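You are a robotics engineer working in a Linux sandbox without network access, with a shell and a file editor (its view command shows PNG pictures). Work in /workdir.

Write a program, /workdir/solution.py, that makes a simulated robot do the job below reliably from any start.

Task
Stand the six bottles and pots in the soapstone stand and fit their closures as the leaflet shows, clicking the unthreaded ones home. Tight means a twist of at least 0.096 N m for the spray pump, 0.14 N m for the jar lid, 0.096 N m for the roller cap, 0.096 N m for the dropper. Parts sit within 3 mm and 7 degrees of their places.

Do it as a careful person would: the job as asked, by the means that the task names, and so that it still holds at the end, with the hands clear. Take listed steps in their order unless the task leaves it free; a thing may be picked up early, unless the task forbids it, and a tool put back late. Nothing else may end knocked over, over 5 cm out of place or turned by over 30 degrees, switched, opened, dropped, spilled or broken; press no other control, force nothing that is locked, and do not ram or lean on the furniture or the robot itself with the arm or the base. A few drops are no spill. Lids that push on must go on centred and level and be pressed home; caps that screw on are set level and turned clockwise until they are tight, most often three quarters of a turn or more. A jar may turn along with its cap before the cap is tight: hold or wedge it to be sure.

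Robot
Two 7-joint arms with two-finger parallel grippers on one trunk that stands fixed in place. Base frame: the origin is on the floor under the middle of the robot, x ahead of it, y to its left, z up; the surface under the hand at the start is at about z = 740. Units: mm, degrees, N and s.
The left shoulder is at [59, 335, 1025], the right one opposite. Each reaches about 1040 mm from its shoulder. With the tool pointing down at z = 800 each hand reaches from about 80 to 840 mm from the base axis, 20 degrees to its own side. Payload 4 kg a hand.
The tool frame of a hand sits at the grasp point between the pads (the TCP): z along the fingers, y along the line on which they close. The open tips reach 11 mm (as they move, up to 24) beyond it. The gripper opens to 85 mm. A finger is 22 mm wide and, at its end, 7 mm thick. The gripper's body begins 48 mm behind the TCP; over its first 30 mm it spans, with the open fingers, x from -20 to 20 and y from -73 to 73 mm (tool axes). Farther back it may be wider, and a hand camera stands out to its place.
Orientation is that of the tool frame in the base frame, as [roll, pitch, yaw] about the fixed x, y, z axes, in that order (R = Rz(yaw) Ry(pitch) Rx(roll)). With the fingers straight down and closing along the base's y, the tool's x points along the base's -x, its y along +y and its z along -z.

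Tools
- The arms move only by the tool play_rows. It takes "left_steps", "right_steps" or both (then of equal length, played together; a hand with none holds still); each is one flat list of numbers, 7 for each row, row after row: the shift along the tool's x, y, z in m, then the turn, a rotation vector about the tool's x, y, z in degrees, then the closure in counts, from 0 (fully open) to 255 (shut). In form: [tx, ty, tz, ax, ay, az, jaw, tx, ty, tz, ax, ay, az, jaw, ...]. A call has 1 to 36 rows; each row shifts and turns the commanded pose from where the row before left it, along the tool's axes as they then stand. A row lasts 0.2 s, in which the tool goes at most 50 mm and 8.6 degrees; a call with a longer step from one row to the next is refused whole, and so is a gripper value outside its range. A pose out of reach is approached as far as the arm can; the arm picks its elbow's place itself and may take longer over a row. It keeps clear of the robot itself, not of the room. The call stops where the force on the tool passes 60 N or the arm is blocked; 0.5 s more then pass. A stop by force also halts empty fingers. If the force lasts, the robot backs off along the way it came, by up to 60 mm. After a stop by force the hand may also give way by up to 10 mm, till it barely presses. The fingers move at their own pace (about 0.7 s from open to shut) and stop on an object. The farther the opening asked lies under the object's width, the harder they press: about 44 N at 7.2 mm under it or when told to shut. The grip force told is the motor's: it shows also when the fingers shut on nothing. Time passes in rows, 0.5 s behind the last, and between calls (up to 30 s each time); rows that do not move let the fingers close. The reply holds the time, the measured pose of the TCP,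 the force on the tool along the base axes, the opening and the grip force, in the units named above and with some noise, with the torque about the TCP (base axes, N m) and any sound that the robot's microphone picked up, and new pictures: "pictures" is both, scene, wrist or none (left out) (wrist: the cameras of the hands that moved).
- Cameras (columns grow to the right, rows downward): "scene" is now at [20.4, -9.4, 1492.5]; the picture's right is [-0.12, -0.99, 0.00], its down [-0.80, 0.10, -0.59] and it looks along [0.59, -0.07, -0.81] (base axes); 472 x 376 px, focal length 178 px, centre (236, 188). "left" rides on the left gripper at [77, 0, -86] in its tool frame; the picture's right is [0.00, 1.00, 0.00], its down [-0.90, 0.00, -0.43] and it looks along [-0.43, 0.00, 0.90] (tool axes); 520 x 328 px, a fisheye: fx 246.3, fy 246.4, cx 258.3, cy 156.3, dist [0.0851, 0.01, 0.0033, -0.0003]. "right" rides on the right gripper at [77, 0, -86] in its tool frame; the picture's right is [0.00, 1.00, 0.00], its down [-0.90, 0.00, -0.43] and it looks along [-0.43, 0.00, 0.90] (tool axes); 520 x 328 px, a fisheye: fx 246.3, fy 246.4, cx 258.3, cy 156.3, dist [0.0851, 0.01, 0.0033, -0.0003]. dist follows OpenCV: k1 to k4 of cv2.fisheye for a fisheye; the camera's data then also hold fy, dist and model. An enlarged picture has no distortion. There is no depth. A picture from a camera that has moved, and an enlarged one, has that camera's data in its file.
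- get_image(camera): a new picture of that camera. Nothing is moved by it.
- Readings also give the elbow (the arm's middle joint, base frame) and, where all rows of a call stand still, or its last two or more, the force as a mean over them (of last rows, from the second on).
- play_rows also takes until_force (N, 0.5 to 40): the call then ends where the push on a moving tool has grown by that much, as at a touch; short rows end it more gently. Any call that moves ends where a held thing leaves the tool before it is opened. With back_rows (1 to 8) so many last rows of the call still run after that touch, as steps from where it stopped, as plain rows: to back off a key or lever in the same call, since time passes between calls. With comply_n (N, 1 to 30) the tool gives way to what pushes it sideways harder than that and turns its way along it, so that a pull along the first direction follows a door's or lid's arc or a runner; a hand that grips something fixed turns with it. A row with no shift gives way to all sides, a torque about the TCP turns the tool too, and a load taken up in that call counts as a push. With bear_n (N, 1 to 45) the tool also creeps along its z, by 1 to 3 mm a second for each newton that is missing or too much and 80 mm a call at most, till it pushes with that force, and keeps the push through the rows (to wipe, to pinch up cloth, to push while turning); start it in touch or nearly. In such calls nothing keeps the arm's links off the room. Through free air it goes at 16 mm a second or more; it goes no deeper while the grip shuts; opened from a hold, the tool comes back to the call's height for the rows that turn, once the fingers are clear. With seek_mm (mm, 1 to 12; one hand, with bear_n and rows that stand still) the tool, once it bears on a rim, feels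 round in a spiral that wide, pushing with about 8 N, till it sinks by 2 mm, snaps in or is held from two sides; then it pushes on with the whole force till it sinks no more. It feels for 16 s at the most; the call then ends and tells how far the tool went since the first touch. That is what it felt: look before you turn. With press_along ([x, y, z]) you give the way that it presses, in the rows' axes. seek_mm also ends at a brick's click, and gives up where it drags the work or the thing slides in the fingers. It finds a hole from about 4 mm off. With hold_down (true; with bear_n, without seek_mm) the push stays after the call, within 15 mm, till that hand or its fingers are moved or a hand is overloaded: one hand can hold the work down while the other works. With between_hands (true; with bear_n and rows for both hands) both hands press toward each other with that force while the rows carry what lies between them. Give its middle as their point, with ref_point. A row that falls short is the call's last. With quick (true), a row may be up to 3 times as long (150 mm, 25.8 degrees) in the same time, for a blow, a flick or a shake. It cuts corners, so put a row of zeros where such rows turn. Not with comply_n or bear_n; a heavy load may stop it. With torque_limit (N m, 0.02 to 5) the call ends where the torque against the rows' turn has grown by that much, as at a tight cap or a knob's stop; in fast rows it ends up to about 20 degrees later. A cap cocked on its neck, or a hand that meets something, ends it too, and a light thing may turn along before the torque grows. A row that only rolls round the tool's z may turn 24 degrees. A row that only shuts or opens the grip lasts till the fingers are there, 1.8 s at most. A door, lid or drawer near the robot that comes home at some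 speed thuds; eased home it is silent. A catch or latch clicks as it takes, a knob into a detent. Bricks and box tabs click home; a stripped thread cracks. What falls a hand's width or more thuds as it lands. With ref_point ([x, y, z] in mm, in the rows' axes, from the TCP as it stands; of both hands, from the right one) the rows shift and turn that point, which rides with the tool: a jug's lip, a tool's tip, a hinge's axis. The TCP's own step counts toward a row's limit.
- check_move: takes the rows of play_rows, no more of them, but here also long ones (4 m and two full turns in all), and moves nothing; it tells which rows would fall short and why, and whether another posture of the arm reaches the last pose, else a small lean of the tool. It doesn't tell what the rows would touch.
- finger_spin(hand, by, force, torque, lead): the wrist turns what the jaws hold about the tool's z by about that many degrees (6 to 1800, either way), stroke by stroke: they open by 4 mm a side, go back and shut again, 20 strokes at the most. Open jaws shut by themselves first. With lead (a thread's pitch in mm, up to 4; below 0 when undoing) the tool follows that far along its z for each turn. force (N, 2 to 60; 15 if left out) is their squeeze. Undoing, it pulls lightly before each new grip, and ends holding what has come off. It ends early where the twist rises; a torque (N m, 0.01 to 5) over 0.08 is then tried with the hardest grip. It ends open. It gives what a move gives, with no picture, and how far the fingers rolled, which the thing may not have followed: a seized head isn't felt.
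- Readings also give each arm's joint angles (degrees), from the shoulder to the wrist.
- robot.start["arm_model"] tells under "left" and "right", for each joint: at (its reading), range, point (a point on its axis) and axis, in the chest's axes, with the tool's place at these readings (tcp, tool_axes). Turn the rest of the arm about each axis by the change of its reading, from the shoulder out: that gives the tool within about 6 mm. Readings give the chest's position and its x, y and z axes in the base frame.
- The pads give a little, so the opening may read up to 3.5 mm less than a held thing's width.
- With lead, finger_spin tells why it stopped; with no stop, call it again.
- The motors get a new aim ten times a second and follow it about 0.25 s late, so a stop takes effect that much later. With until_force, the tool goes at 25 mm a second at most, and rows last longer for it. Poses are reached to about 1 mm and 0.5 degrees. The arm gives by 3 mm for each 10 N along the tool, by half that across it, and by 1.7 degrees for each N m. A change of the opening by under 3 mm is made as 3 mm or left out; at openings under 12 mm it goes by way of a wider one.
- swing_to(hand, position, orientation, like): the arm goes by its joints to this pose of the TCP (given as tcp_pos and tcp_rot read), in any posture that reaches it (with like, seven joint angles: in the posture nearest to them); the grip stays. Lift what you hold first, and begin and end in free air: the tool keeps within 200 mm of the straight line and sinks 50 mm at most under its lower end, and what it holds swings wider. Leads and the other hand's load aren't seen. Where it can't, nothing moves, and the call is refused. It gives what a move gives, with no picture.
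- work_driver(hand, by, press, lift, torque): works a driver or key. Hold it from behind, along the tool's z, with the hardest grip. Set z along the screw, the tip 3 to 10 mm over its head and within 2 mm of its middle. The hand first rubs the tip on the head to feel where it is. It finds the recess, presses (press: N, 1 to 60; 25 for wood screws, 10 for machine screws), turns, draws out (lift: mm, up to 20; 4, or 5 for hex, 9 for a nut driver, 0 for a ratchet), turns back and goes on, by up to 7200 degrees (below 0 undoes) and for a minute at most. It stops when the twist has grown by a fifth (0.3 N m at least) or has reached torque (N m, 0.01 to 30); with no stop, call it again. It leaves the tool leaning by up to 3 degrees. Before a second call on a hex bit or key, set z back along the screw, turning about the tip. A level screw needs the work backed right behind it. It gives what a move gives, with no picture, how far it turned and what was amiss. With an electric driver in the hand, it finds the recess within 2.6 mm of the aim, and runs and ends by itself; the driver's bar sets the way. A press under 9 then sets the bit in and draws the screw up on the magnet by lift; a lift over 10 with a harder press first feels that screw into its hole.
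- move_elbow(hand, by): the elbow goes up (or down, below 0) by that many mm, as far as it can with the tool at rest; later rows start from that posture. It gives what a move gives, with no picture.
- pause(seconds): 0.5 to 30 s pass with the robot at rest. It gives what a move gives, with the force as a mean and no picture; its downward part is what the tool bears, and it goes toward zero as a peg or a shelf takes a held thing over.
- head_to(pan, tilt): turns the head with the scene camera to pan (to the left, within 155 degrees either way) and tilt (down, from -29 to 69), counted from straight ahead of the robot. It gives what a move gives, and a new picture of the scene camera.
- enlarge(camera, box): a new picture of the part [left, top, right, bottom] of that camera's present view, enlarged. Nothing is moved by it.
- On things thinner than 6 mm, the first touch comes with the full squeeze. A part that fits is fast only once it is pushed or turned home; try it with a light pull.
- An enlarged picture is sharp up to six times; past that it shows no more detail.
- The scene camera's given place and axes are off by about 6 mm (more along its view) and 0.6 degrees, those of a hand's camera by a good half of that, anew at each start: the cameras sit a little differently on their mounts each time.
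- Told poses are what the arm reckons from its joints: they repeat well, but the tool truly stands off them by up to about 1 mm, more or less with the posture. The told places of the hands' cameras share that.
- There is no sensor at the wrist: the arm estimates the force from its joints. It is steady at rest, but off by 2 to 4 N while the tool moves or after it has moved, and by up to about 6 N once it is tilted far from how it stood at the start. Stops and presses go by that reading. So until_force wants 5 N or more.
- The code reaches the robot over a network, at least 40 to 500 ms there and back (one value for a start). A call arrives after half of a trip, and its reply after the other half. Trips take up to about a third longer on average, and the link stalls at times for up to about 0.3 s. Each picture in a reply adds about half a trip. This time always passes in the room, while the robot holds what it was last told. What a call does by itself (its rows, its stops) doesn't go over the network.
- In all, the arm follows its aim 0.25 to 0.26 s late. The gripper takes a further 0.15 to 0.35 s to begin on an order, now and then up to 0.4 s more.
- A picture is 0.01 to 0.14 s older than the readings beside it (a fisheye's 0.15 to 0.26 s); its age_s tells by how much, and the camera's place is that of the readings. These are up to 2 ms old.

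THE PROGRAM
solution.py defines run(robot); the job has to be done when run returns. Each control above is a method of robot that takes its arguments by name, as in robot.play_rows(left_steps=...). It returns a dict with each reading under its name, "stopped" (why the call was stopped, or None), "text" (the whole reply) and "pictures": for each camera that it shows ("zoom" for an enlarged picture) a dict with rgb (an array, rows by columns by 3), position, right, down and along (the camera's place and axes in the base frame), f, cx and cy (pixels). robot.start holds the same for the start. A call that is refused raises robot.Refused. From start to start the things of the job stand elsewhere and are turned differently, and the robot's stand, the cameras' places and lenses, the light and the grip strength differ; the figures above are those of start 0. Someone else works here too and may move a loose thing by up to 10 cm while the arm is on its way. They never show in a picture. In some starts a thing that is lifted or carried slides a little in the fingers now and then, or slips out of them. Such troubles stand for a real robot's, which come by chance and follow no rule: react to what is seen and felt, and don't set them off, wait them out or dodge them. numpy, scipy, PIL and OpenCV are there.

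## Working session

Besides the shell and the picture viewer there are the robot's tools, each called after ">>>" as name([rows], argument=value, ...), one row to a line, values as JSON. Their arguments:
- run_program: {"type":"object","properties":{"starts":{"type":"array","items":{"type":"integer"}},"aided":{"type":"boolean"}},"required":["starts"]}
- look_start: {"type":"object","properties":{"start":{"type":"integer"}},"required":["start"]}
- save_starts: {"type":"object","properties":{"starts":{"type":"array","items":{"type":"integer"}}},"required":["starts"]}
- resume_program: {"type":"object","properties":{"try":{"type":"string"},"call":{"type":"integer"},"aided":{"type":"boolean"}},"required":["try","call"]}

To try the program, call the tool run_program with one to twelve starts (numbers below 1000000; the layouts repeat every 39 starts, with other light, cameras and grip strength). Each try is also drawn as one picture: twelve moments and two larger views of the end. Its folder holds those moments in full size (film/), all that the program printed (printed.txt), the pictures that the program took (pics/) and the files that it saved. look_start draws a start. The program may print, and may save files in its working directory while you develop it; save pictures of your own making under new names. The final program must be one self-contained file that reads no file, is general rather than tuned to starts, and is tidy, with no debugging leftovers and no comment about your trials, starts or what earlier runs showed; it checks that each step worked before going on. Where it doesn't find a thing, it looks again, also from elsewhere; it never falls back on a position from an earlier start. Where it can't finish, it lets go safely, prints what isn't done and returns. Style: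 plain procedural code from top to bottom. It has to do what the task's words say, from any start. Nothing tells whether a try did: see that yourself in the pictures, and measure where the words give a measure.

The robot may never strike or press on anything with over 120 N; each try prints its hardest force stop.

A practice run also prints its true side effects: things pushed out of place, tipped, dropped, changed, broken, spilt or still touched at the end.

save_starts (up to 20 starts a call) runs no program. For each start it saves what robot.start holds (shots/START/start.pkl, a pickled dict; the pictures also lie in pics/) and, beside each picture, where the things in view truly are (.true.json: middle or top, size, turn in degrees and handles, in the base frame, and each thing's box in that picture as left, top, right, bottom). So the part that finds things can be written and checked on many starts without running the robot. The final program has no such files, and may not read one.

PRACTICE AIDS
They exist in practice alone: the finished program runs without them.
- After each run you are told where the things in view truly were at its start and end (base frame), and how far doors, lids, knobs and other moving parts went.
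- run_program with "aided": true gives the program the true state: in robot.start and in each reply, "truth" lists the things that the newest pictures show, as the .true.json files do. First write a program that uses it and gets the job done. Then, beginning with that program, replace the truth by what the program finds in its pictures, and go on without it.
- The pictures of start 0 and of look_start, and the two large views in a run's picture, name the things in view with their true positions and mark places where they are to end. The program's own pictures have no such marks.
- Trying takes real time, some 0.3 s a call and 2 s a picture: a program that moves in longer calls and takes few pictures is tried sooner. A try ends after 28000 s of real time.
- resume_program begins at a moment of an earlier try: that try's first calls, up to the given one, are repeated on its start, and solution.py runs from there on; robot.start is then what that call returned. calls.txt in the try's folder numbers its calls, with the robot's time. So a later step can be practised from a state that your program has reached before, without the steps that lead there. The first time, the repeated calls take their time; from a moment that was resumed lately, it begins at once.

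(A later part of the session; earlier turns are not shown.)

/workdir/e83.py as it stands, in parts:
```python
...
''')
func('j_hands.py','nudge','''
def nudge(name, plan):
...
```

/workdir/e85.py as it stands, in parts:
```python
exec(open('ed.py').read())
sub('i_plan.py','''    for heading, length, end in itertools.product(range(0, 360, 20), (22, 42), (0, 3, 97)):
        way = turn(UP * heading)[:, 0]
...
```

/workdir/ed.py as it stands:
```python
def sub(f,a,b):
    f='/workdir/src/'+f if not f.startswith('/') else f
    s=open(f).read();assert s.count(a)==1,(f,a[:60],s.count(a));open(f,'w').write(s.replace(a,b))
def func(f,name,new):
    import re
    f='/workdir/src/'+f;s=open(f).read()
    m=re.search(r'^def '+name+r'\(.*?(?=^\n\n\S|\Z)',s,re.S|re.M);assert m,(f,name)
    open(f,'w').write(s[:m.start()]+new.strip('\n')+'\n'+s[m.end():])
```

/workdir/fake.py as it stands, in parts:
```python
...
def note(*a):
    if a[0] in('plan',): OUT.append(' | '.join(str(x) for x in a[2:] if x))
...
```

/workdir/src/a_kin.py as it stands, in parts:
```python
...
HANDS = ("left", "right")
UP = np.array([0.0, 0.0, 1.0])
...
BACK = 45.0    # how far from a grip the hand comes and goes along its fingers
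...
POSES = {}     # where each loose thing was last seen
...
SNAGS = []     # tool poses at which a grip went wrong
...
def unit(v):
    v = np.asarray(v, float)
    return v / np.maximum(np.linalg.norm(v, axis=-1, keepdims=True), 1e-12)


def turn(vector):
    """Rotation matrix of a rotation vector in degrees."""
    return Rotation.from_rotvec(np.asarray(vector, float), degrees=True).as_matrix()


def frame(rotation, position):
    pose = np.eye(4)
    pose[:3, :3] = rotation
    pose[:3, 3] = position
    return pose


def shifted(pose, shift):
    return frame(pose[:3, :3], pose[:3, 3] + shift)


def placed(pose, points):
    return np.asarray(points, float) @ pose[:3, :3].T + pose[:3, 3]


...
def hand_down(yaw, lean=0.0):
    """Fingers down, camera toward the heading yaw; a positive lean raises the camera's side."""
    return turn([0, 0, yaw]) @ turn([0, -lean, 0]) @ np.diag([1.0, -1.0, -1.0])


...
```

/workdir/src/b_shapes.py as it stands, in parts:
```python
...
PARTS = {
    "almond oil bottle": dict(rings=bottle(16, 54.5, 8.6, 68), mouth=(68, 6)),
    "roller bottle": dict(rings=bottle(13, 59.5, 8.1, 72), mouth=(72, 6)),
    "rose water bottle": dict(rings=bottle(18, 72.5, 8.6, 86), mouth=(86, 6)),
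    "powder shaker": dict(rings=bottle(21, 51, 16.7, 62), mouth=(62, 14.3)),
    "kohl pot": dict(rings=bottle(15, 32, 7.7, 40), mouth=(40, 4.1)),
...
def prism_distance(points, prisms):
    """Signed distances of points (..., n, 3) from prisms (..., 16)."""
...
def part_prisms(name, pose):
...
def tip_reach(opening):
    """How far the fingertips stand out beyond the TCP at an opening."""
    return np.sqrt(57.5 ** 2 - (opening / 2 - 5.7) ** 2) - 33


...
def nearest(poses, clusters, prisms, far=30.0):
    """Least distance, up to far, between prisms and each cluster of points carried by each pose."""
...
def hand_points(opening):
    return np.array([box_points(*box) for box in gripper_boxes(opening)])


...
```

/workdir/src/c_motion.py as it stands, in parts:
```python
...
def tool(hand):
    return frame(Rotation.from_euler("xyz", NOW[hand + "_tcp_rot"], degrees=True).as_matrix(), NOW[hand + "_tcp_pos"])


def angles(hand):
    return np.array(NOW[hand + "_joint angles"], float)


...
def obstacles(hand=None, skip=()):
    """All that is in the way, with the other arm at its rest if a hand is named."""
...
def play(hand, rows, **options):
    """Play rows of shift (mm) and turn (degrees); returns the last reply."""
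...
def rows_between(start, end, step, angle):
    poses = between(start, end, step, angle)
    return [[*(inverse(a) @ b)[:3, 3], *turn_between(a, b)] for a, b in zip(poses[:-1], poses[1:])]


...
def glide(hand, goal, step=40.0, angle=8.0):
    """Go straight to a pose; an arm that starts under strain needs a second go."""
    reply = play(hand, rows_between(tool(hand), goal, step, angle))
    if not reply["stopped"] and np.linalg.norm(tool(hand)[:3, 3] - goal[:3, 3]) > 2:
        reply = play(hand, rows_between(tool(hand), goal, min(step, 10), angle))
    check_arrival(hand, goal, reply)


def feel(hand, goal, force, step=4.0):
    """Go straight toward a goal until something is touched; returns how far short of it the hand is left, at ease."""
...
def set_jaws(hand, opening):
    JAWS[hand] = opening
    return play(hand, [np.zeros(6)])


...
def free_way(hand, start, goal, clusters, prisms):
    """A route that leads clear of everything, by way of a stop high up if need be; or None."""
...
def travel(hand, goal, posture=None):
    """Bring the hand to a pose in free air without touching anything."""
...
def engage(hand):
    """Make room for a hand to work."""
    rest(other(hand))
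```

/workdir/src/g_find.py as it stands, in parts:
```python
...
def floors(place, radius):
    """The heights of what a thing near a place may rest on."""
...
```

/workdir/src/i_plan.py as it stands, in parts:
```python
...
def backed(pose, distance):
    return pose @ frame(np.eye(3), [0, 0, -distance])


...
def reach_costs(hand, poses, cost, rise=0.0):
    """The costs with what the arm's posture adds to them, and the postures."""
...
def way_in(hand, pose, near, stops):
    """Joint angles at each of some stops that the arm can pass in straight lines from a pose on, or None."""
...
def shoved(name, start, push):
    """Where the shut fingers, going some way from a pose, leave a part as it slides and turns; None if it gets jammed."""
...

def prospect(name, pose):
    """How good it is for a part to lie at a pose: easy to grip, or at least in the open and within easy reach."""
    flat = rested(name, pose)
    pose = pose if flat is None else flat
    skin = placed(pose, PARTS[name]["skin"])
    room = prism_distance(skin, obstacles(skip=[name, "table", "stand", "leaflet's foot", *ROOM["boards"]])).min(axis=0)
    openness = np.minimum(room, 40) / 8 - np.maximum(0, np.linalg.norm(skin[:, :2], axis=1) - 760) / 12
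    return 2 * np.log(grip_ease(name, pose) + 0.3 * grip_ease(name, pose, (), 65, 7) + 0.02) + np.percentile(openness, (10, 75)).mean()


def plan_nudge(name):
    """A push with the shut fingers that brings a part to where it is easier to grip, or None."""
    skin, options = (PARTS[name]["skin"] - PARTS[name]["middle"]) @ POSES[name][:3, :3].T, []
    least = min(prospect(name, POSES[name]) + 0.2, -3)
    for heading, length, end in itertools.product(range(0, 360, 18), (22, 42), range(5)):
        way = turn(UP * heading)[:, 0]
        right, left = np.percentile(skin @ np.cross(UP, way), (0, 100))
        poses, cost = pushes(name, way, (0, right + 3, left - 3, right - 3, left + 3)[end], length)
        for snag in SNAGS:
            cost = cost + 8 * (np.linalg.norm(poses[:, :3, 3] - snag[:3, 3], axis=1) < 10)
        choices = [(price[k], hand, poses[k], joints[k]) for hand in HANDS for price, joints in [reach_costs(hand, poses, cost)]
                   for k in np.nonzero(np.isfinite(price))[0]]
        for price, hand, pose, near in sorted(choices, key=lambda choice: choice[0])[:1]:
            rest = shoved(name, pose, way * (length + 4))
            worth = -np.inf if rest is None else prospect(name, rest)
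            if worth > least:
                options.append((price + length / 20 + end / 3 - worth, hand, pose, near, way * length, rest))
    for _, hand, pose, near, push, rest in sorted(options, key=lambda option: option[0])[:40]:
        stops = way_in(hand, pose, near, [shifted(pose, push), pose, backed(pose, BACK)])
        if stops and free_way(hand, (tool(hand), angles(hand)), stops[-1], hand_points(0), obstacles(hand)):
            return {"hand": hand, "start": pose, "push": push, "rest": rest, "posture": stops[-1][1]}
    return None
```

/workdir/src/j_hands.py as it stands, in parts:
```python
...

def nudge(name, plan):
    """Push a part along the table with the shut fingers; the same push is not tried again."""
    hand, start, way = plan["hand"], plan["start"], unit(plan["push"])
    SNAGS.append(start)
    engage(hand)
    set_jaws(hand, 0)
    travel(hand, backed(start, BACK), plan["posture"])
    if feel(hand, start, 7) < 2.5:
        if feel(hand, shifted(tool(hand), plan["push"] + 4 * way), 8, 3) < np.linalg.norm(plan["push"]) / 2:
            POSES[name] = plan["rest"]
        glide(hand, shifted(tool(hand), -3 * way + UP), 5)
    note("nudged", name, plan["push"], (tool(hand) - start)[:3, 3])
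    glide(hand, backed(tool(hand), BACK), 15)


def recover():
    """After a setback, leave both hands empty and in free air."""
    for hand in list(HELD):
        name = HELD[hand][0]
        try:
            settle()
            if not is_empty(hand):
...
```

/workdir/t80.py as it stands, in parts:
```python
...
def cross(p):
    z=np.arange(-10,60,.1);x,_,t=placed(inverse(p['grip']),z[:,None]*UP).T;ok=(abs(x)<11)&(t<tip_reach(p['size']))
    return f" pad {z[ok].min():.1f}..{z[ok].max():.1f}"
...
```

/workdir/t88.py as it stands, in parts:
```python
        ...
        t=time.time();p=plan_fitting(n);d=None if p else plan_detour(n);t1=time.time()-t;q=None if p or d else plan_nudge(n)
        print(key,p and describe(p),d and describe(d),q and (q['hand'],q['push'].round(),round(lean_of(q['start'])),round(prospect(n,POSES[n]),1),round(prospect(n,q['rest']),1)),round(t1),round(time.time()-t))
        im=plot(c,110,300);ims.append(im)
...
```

```bash
cd /workdir && cat > e86.py <<'EOF'
exec(open('ed.py').read())
func('i_plan.py','pushes','''
def touches(name, tips, toward, push):
    """Tool poses in which the shut fingers, coming along a direction toward some points, are about to touch a part
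    and are free to go on by a push; and a cost for each."""
    fingers, others, own = hand_points(0), obstacles(skip=[name]), np.array(part_prisms(name, POSES[name]))
    heading, poses, costs = np.degrees(np.arctan2(push[1], push[0])), [], []
    for yaw, lean, tip in itertools.product(range(0, 360, 90), (0, 20, -20, 35, -35), tips):
        pose = backed(frame(hand_down(heading + yaw, lean), tip + UP * 11 * abs(np.sin(np.radians(lean)))), tip_reach(0))
        line = np.array([shifted(pose, -back * toward) for back in np.arange(90, -40, -1.5)])
        touching = nearest(line, fingers[:4], own, 4).min(axis=1) < 3
        start = line[touching.argmax() - 1]
        path = [shifted(start, 4 * toward + share * push) for share in np.linspace(0, 1, 8)] + [backed(start, back) for back in (0, 20, BACK)]
        gaps = nearest(np.array(path), fingers, others, 8)
        if touching.any() and gaps.min() > 1.5 and nearest(np.array(path[-3:]), fingers, own, 4).min() > 2:
            poses.append(start)
            costs.append(abs(lean) / 12 + (tip - tips[-1])[2] / 5 - gaps[:, 4:].min() / 4)
    return np.array(poses).reshape(-1, 4, 4), np.array(costs)
''')
sub('i_plan.py','''def prospect(name, pose):''','''def dragged(name, push):
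    """Where a fingertip on its top drags a part; None if something is in the way."""
    skin, others = placed(POSES[name], PARTS[name]["skin"]) + 1.5 * UP, obstacles(skip=[name])
    gaps = [prism_distance(skin + share * push, others).min() for share in np.linspace(0, 1, 12)]
    return shifted(POSES[name], 0.8 * push) if min(gaps) > min(gaps[0], 0) - 2.5 else None


def prospect(name, pose):''')
func('i_plan.py','plan_nudge','''
def plan_nudge(name):
    """A push with the shut fingers, or a drag by the top, that brings a part to where it is easier to grip; or None."""
    skin, middle = (placed(POSES[name], PARTS[name][points]) for points in ("skin", "middle"))
    bottom, top = np.percentile(skin[:, 2], (0, 100))
    tips = np.array([[*middle[:2], level + 2.5] for level in floors(middle, 60) if bottom - 2 < level < top - 6]).reshape(-1, 3)
    ridge = skin[skin[:, 2] > top - 1.5]
    ridge = ridge[np.argsort(ridge[:, 0])[[len(ridge) // 5, len(ridge) // 2]]]
    least, options = min(prospect(name, POSES[name]) + 0.2, -3), []
    for heading, length in itertools.product(range(0, 360, 18), (22, 42)):
        way = turn(UP * heading)[:, 0]
        right, left = np.percentile((skin - middle) @ np.cross(UP, way), (0, 100))
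        for aside, extra in ((0, 0), (right + 3, 1), (left - 3, 1), (None, 4)):
            if aside is None and top - bottom > 1.4 * (left - right):
                continue
            toward = -UP if aside is None else way
            poses, cost = touches(name, ridge if aside is None else tips + aside * np.cross(UP, way), toward, way * length)
            for snag in SNAGS:
                cost = cost + 8 * (np.linalg.norm(poses[:, :3, 3] - snag[:3, 3], axis=1) < 10)
            choices = [(price[k], hand, poses[k], joints[k]) for hand in HANDS for price, joints in [reach_costs(hand, poses, cost)]
                       for k in np.nonzero(np.isfinite(price))[0]]
            for price, hand, pose, near in sorted(choices, key=lambda choice: choice[0])[:1]:
                rest = dragged(name, way * length) if aside is None else shoved(name, pose, way * (length + 4))
                worth = -np.inf if rest is None else prospect(name, rest)
                if worth > least:
                    options.append({"cost": price + extra + length / 20 - worth, "hand": hand, "start": pose, "posture": near,
                                    "push": way * length, "drag": aside is None, "rest": rest})
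    for plan in sorted(options, key=lambda option: option["cost"])[:40]:
        hand, pose = plan["hand"], plan["start"]
        stops = way_in(hand, pose, plan["posture"], [shifted(pose, plan["push"]), pose, backed(pose, BACK)])
        if stops and free_way(hand, (tool(hand), angles(hand)), stops[-1], hand_points(0), obstacles(hand)):
            return dict(plan, posture=stops[-1][1])
    return None
''')
func('j_hands.py','nudge','''
def nudge(name, plan):
    """Push or drag a part along the table with the shut fingers; the same move is not tried again soon."""
    hand, start, way = plan["hand"], plan["start"], unit(plan["push"])
    SNAGS.append(start)
    engage(hand)
    set_jaws(hand, 0)
    travel(hand, backed(start, BACK), plan["posture"])
    if plan["drag"]:
        feel(hand, start, 7)
        feel(hand, shifted(tool(hand), -7 * UP), 5, 1.5)
        play(hand, rows_between(tool(hand), shifted(tool(hand), plan["push"]), 4, 2), bear_n=5, press_along=(-start[2, :3]).tolist())
        POSES[name] = plan["rest"]
        glide(hand, shifted(tool(hand), UP * (8 + (start - tool(hand))[2, 3])), 5)
    elif feel(hand, start, 7) < 2.5:
        if feel(hand, shifted(tool(hand), plan["push"] + 4 * way), 8, 3) < np.linalg.norm(plan["push"]) / 2:
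            POSES[name] = plan["rest"]
        glide(hand, shifted(tool(hand), -3 * way + UP), 5)
    note("nudged", name, plan["drag"], plan["push"], (tool(hand) - start)[:3, 3])
    glide(hand, backed(tool(hand), BACK), 15)
''')
EOF
python3 e86.py; sed -i "s/q and (q\['hand'\],/q and (q['hand'],q['drag'],/" t88.py; (python3 t88.py rose38a ins26 > /tmp/o1 2>&1 &  python3 t88.py kohl31b kohl31a > /tmp/o2 2>&1; wait); cat /tmp/o1 /tmp/o2 | sed 's/array//; s/np.float64//g'
```

```text
rose38a None None ('left', True, ([-25.,  34.,   0.]), 35, (-15.7), (-8.0)) 1 57
rose38a None None ('left', False, ([ 34., -25.,   0.]), 20, (-8.0), (-7.8)) 36 97
rose38a None l c11 w36 pl13 44>15 z60 None 6 6
ins26 None None ('right', False, ([ -0., -22.,   0.]), 20, (-5.7), (6.1)) 0 38
ins26 None r c7 w17 pl13 5>5 z15 None 2 2
kohl31b None None ('right', False, ([-13.,  18.,   0.]), 20, (-12.4), (-11.6)) 1 48
kohl31b None None None 1 45
kohl31a None None ('right', False, ([22.,  0.,  0.]), 35, (-12.4), (-0.7)) 1 76
kohl31a None r c8 w14 pl13 28>28 z40 None 4 4
```

```bash
cd /workdir && ls && wc -l src/*.py && cat mk.sh par.sh && cat fake.py | head -120
```

```text
__pycache__
dbg.py
dev.py
e70.py
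e71.py
e72.py
e73.py
e80.py
e81.py
e82.py
e83.py
e84.py
e85.py
e86.py
ed.py
fake.py
found
hard.pkl
lib.py
lib0.py
mk.sh
mos.py
old
par.sh
part.sh
pics
res.sh
runs
sh.sh
shapefit.py
shots
solution.py
src
start0
sum.sh
t1.py
t10.py
t11.py
t12.py
t13.py
t14.py
t15.py
t16.py
t17.py
t18.py
t19.py
t2.py
t20.py
t21.py
t22.py
t23.py
t24.py
t25.py
t26.py
t27.py
t28.py
t29.py
t3.py
t30.py
t31.py
t4.py
t40.py
t41.py
t42.py
t43.py
t44.py
t45.py
t46.py
t47.py
t48.py
t5.py
t50.py
t51.py
t52.py
t53.py
t54.py
t55.py
t56.py
t6.py
t60.py
t61.py
t62.py
t63.py
t64.py
t65.py
t66.py
t67.py
t68.py
t69.py
t7.py
t70.py
t71.py
t8.py
t80.py
t81.py
t82.py
t83.py
t84.py
t85.py
t86.py
t87.py
t88.py
t89.py
t9.py
t90.py
t91.py
tab.py
x1.py
x10.py
x2.py
x3.py
x4.py
x5.py
x6.py
x7.py
x8.py
x9.py
xlib.py
   164 src/a_kin.py
   244 src/b_shapes.py
   269 src/c_motion.py
    92 src/d_camera.py
    87 src/e_room.py
   160 src/f_edges.py
   347 src/g_find.py
   126 src/g_look.py
   214 src/h_track.py
   301 src/i_plan.py
   187 src/j_hands.py
   343 src/k_job.py
  2534 total
#!/bin/sh
cd /workdir && cat src/[a-x]_*.py dbg.py "$@" > solution.py && python3 -m py_compile solution.py
#!/bin/bash
# par.sh script args... : split args over two processes
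export OMP_NUM_THREADS=1 OPENBLAS_NUM_THREADS=1; s=$1; shift; a=("$@"); h=$(( (${#a[@]}+1)/2 ))
python3 $s "${a[@]:0:$h}" > /tmp/o1 2>&1 & python3 $s "${a[@]:$h}" > /tmp/o2 2>&1; wait; cat /tmp/o1 /tmp/o2
import warnings;warnings.filterwarnings("ignore");exec(open("lib.py").read())
OUT=[];T={'swings':0}
def note(*a):
    if a[0] in('plan',): OUT.append(' | '.join(str(x) for x in a[2:] if x))
def checkpoint(*a): pass
def extra_text(): return ''
def describe(p):
    g=p['grip'];return f"{p['hand'][0]} c{p['cost']:.0f} w{p['size']:.0f} pl{p['play']} {lean_of(p['start']@g):.0f}>{lean_of(p['goal']@g):.0f} z{(g[:3,3]+g[:3,2]*tip_reach(p['size']))[2]:.0f}"
def force_on(h): return np.zeros(3)
def put(hand,pose,j):
    NOW[hand+'_tcp_pos']=pose[:3,3].copy();NOW[hand+'_tcp_rot']=Rotation.from_matrix(pose[:3,:3]).as_euler('xyz',True);NOW[hand+'_joint angles']=np.array(j)
def play(hand,rows,**o):
    p=tool(hand);j=angles(hand)
    for r in rows:
        q=p@frame(turn(r[3:]),r[:3])
        if np.abs(r).max()>1e-6:
            path=follow(hand,j,p,q)
            if path is None: raise Setback(f'FAKE: {hand} cannot follow at {q[:3,3].round()} {j.round()}')
            j=path[-1]
        p=q
    put(hand,p,j)
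    if hand not in HELD or JAWS[hand]>width(hand): NOW[hand+'_gripper_width']=JAWS[hand]
    NOW['stopped']=None
    if 'bear_n' in o: LINK['clicked']=True
    return NOW
def swing(hand,j,goal): put(hand,goal,j);T["swings"]+=1;return True
def settle(): pass
def turned_to_label(n,p,v): return p
def photograph(*a): return {}
def fit(name,pose,*a): return pose
def merit(*a): return .8
def support(*a): return 1,1
def is_empty(h): return False
def check_hold(h,also=None): return {}
def squeeze(h,size): JAWS[h]=size-3.5;NOW[h+'_gripper_width']=size
def inspect(name):
    c,r=bounds(name,POSES[name]);close_views(nearer_hand(c),c,r+12,4,[name]);return .8
def put_down(hand,goal):
    glide(hand,goal@inverse(HELD[hand][1]));let_go(hand)
def lower(hand,name):
    glide(hand,aim(hand,entry(name)+5));glide(hand,aim(hand,5 if SEATS.get(name,(0,0,0))[2] else 0))
def call(control,**a):
    assert control=='finger_spin';POSES[CUR]=frame(POSES[CUR][:3,:3],home(CUR)[:3,3]);return {'fingers rolled':120,'stopped':'x','strokes':1}
def setup(s):
    found(s);ROOM['berths']={};JAWS.update(left=85,right=85)
    for n in GRIPS:
        if n in POSES:
            G=np.array([ROOM['fixtures'][k] for k in('table',0,1)]);POSES[n]=shifted(POSES[n],UP*max(0,-prism_distance(placed(POSES[n],PARTS[n]['skin']),G).min()))
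    for h in HANDS:
        g=frame(hand_down(0,-10),REST[h]);put(h,g,postures(h,g[None],0)[0][0,0]);NOW[h+'_gripper_width']=85;note_berth(h)
def job(s,verbose=False):
    global CUR
    setup(s);t=time.time();res=[];T['swings']=0
    for name in [*POCKETS,*SEATS]:
        CUR=name;OUT.clear();bad=False
        for k in range(3 if name in POSES else 0):
            try: install(name);break
            except Setback as e:
                OUT.append(f'!! {e}');bad=True
                pickle.dump(dict(POSES=POSES,NOW=NOW,HELD=HELD,DONE=DONE,ROOM=ROOM),open(f'/tmp/fail_{s}_{name[:8]}_{k}.pkl','wb'))
                try: recover()
                except Setback as e: OUT.append(f'!!! {e}');HELD.clear()
        if name not in DONE: bad=True;POSES[name]=home(name);DONE.append(name)
        if bad or verbose or len(OUT)>2: res.append(f'   {name[:13]}: '+' ; '.join(OUT)[:330])
    print(f'== {s} {time.time()-t:.0f}s swings {T["swings"]}');[print(r) for r in res];sys.stdout.flush()
if __name__=='__main__' and sys.argv[0]=='fake.py':
    for s in sys.argv[1:]: job(int(s))
def fail(s,name,k=0):
    setup(s);D=pickle.load(open(f'/tmp/fail_{s}_{name[:8]}_{k}.pkl','rb'))
    for key,v in D.items():
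        g=globals()[key];g.clear();g.extend(v) if key=='DONE' else g.update(v)
def why(name):
    grips,sizes,gc=grip_table(name);starts=POSES[name][None] if PARTS[name]['square'] else spun(POSES[name],24)
    picks=(starts[:,None]@grips).reshape(-1,4,4);sz=np.tile(sizes,len(starts))
    for pl in (13,7):
        r=room_costs(picks,sz,[name],65,pl);print(name,POSES[name][:3,3].round(),'axis',POSES[name][:3,2],'low',placed(POSES[name],PARTS[name]['skin'])[:,2].min().round(1),'pl',pl,'room',np.isfinite(r).sum(),[np.isfinite(reach_costs(h,picks,r)[0]).sum() for h in HANDS],np.unique(lean_of(picks[np.isfinite(r)]).round(-1)))
def whyroute(hand,goal,posture):
    prisms=obstacles(hand);j=angles(hand);start=tool(hand);ends=path_gaps(hand,np.array([j,posture]),prisms);print('ends',ends,j.round(),posture.round())
    for rise in (0,50,110,180,260):
        level=min(start[2,3],goal[2,3])+rise
        tops=[shifted(p,UP*max(0,level-p[2,3])) for p in (start,goal)]
        lifts=[follow(hand,*leg) for leg in zip((j,posture),(start,goal),tops)]
        print(' ',rise,[None if l is None else path_gaps(hand,l,prisms).min().round(1) for l in lifts],None if any(l is None for l in lifts) else path_gaps(hand,joint_line(hand,lifts[0][-1],lifts[1][-1]),prisms).min().round(1))
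```

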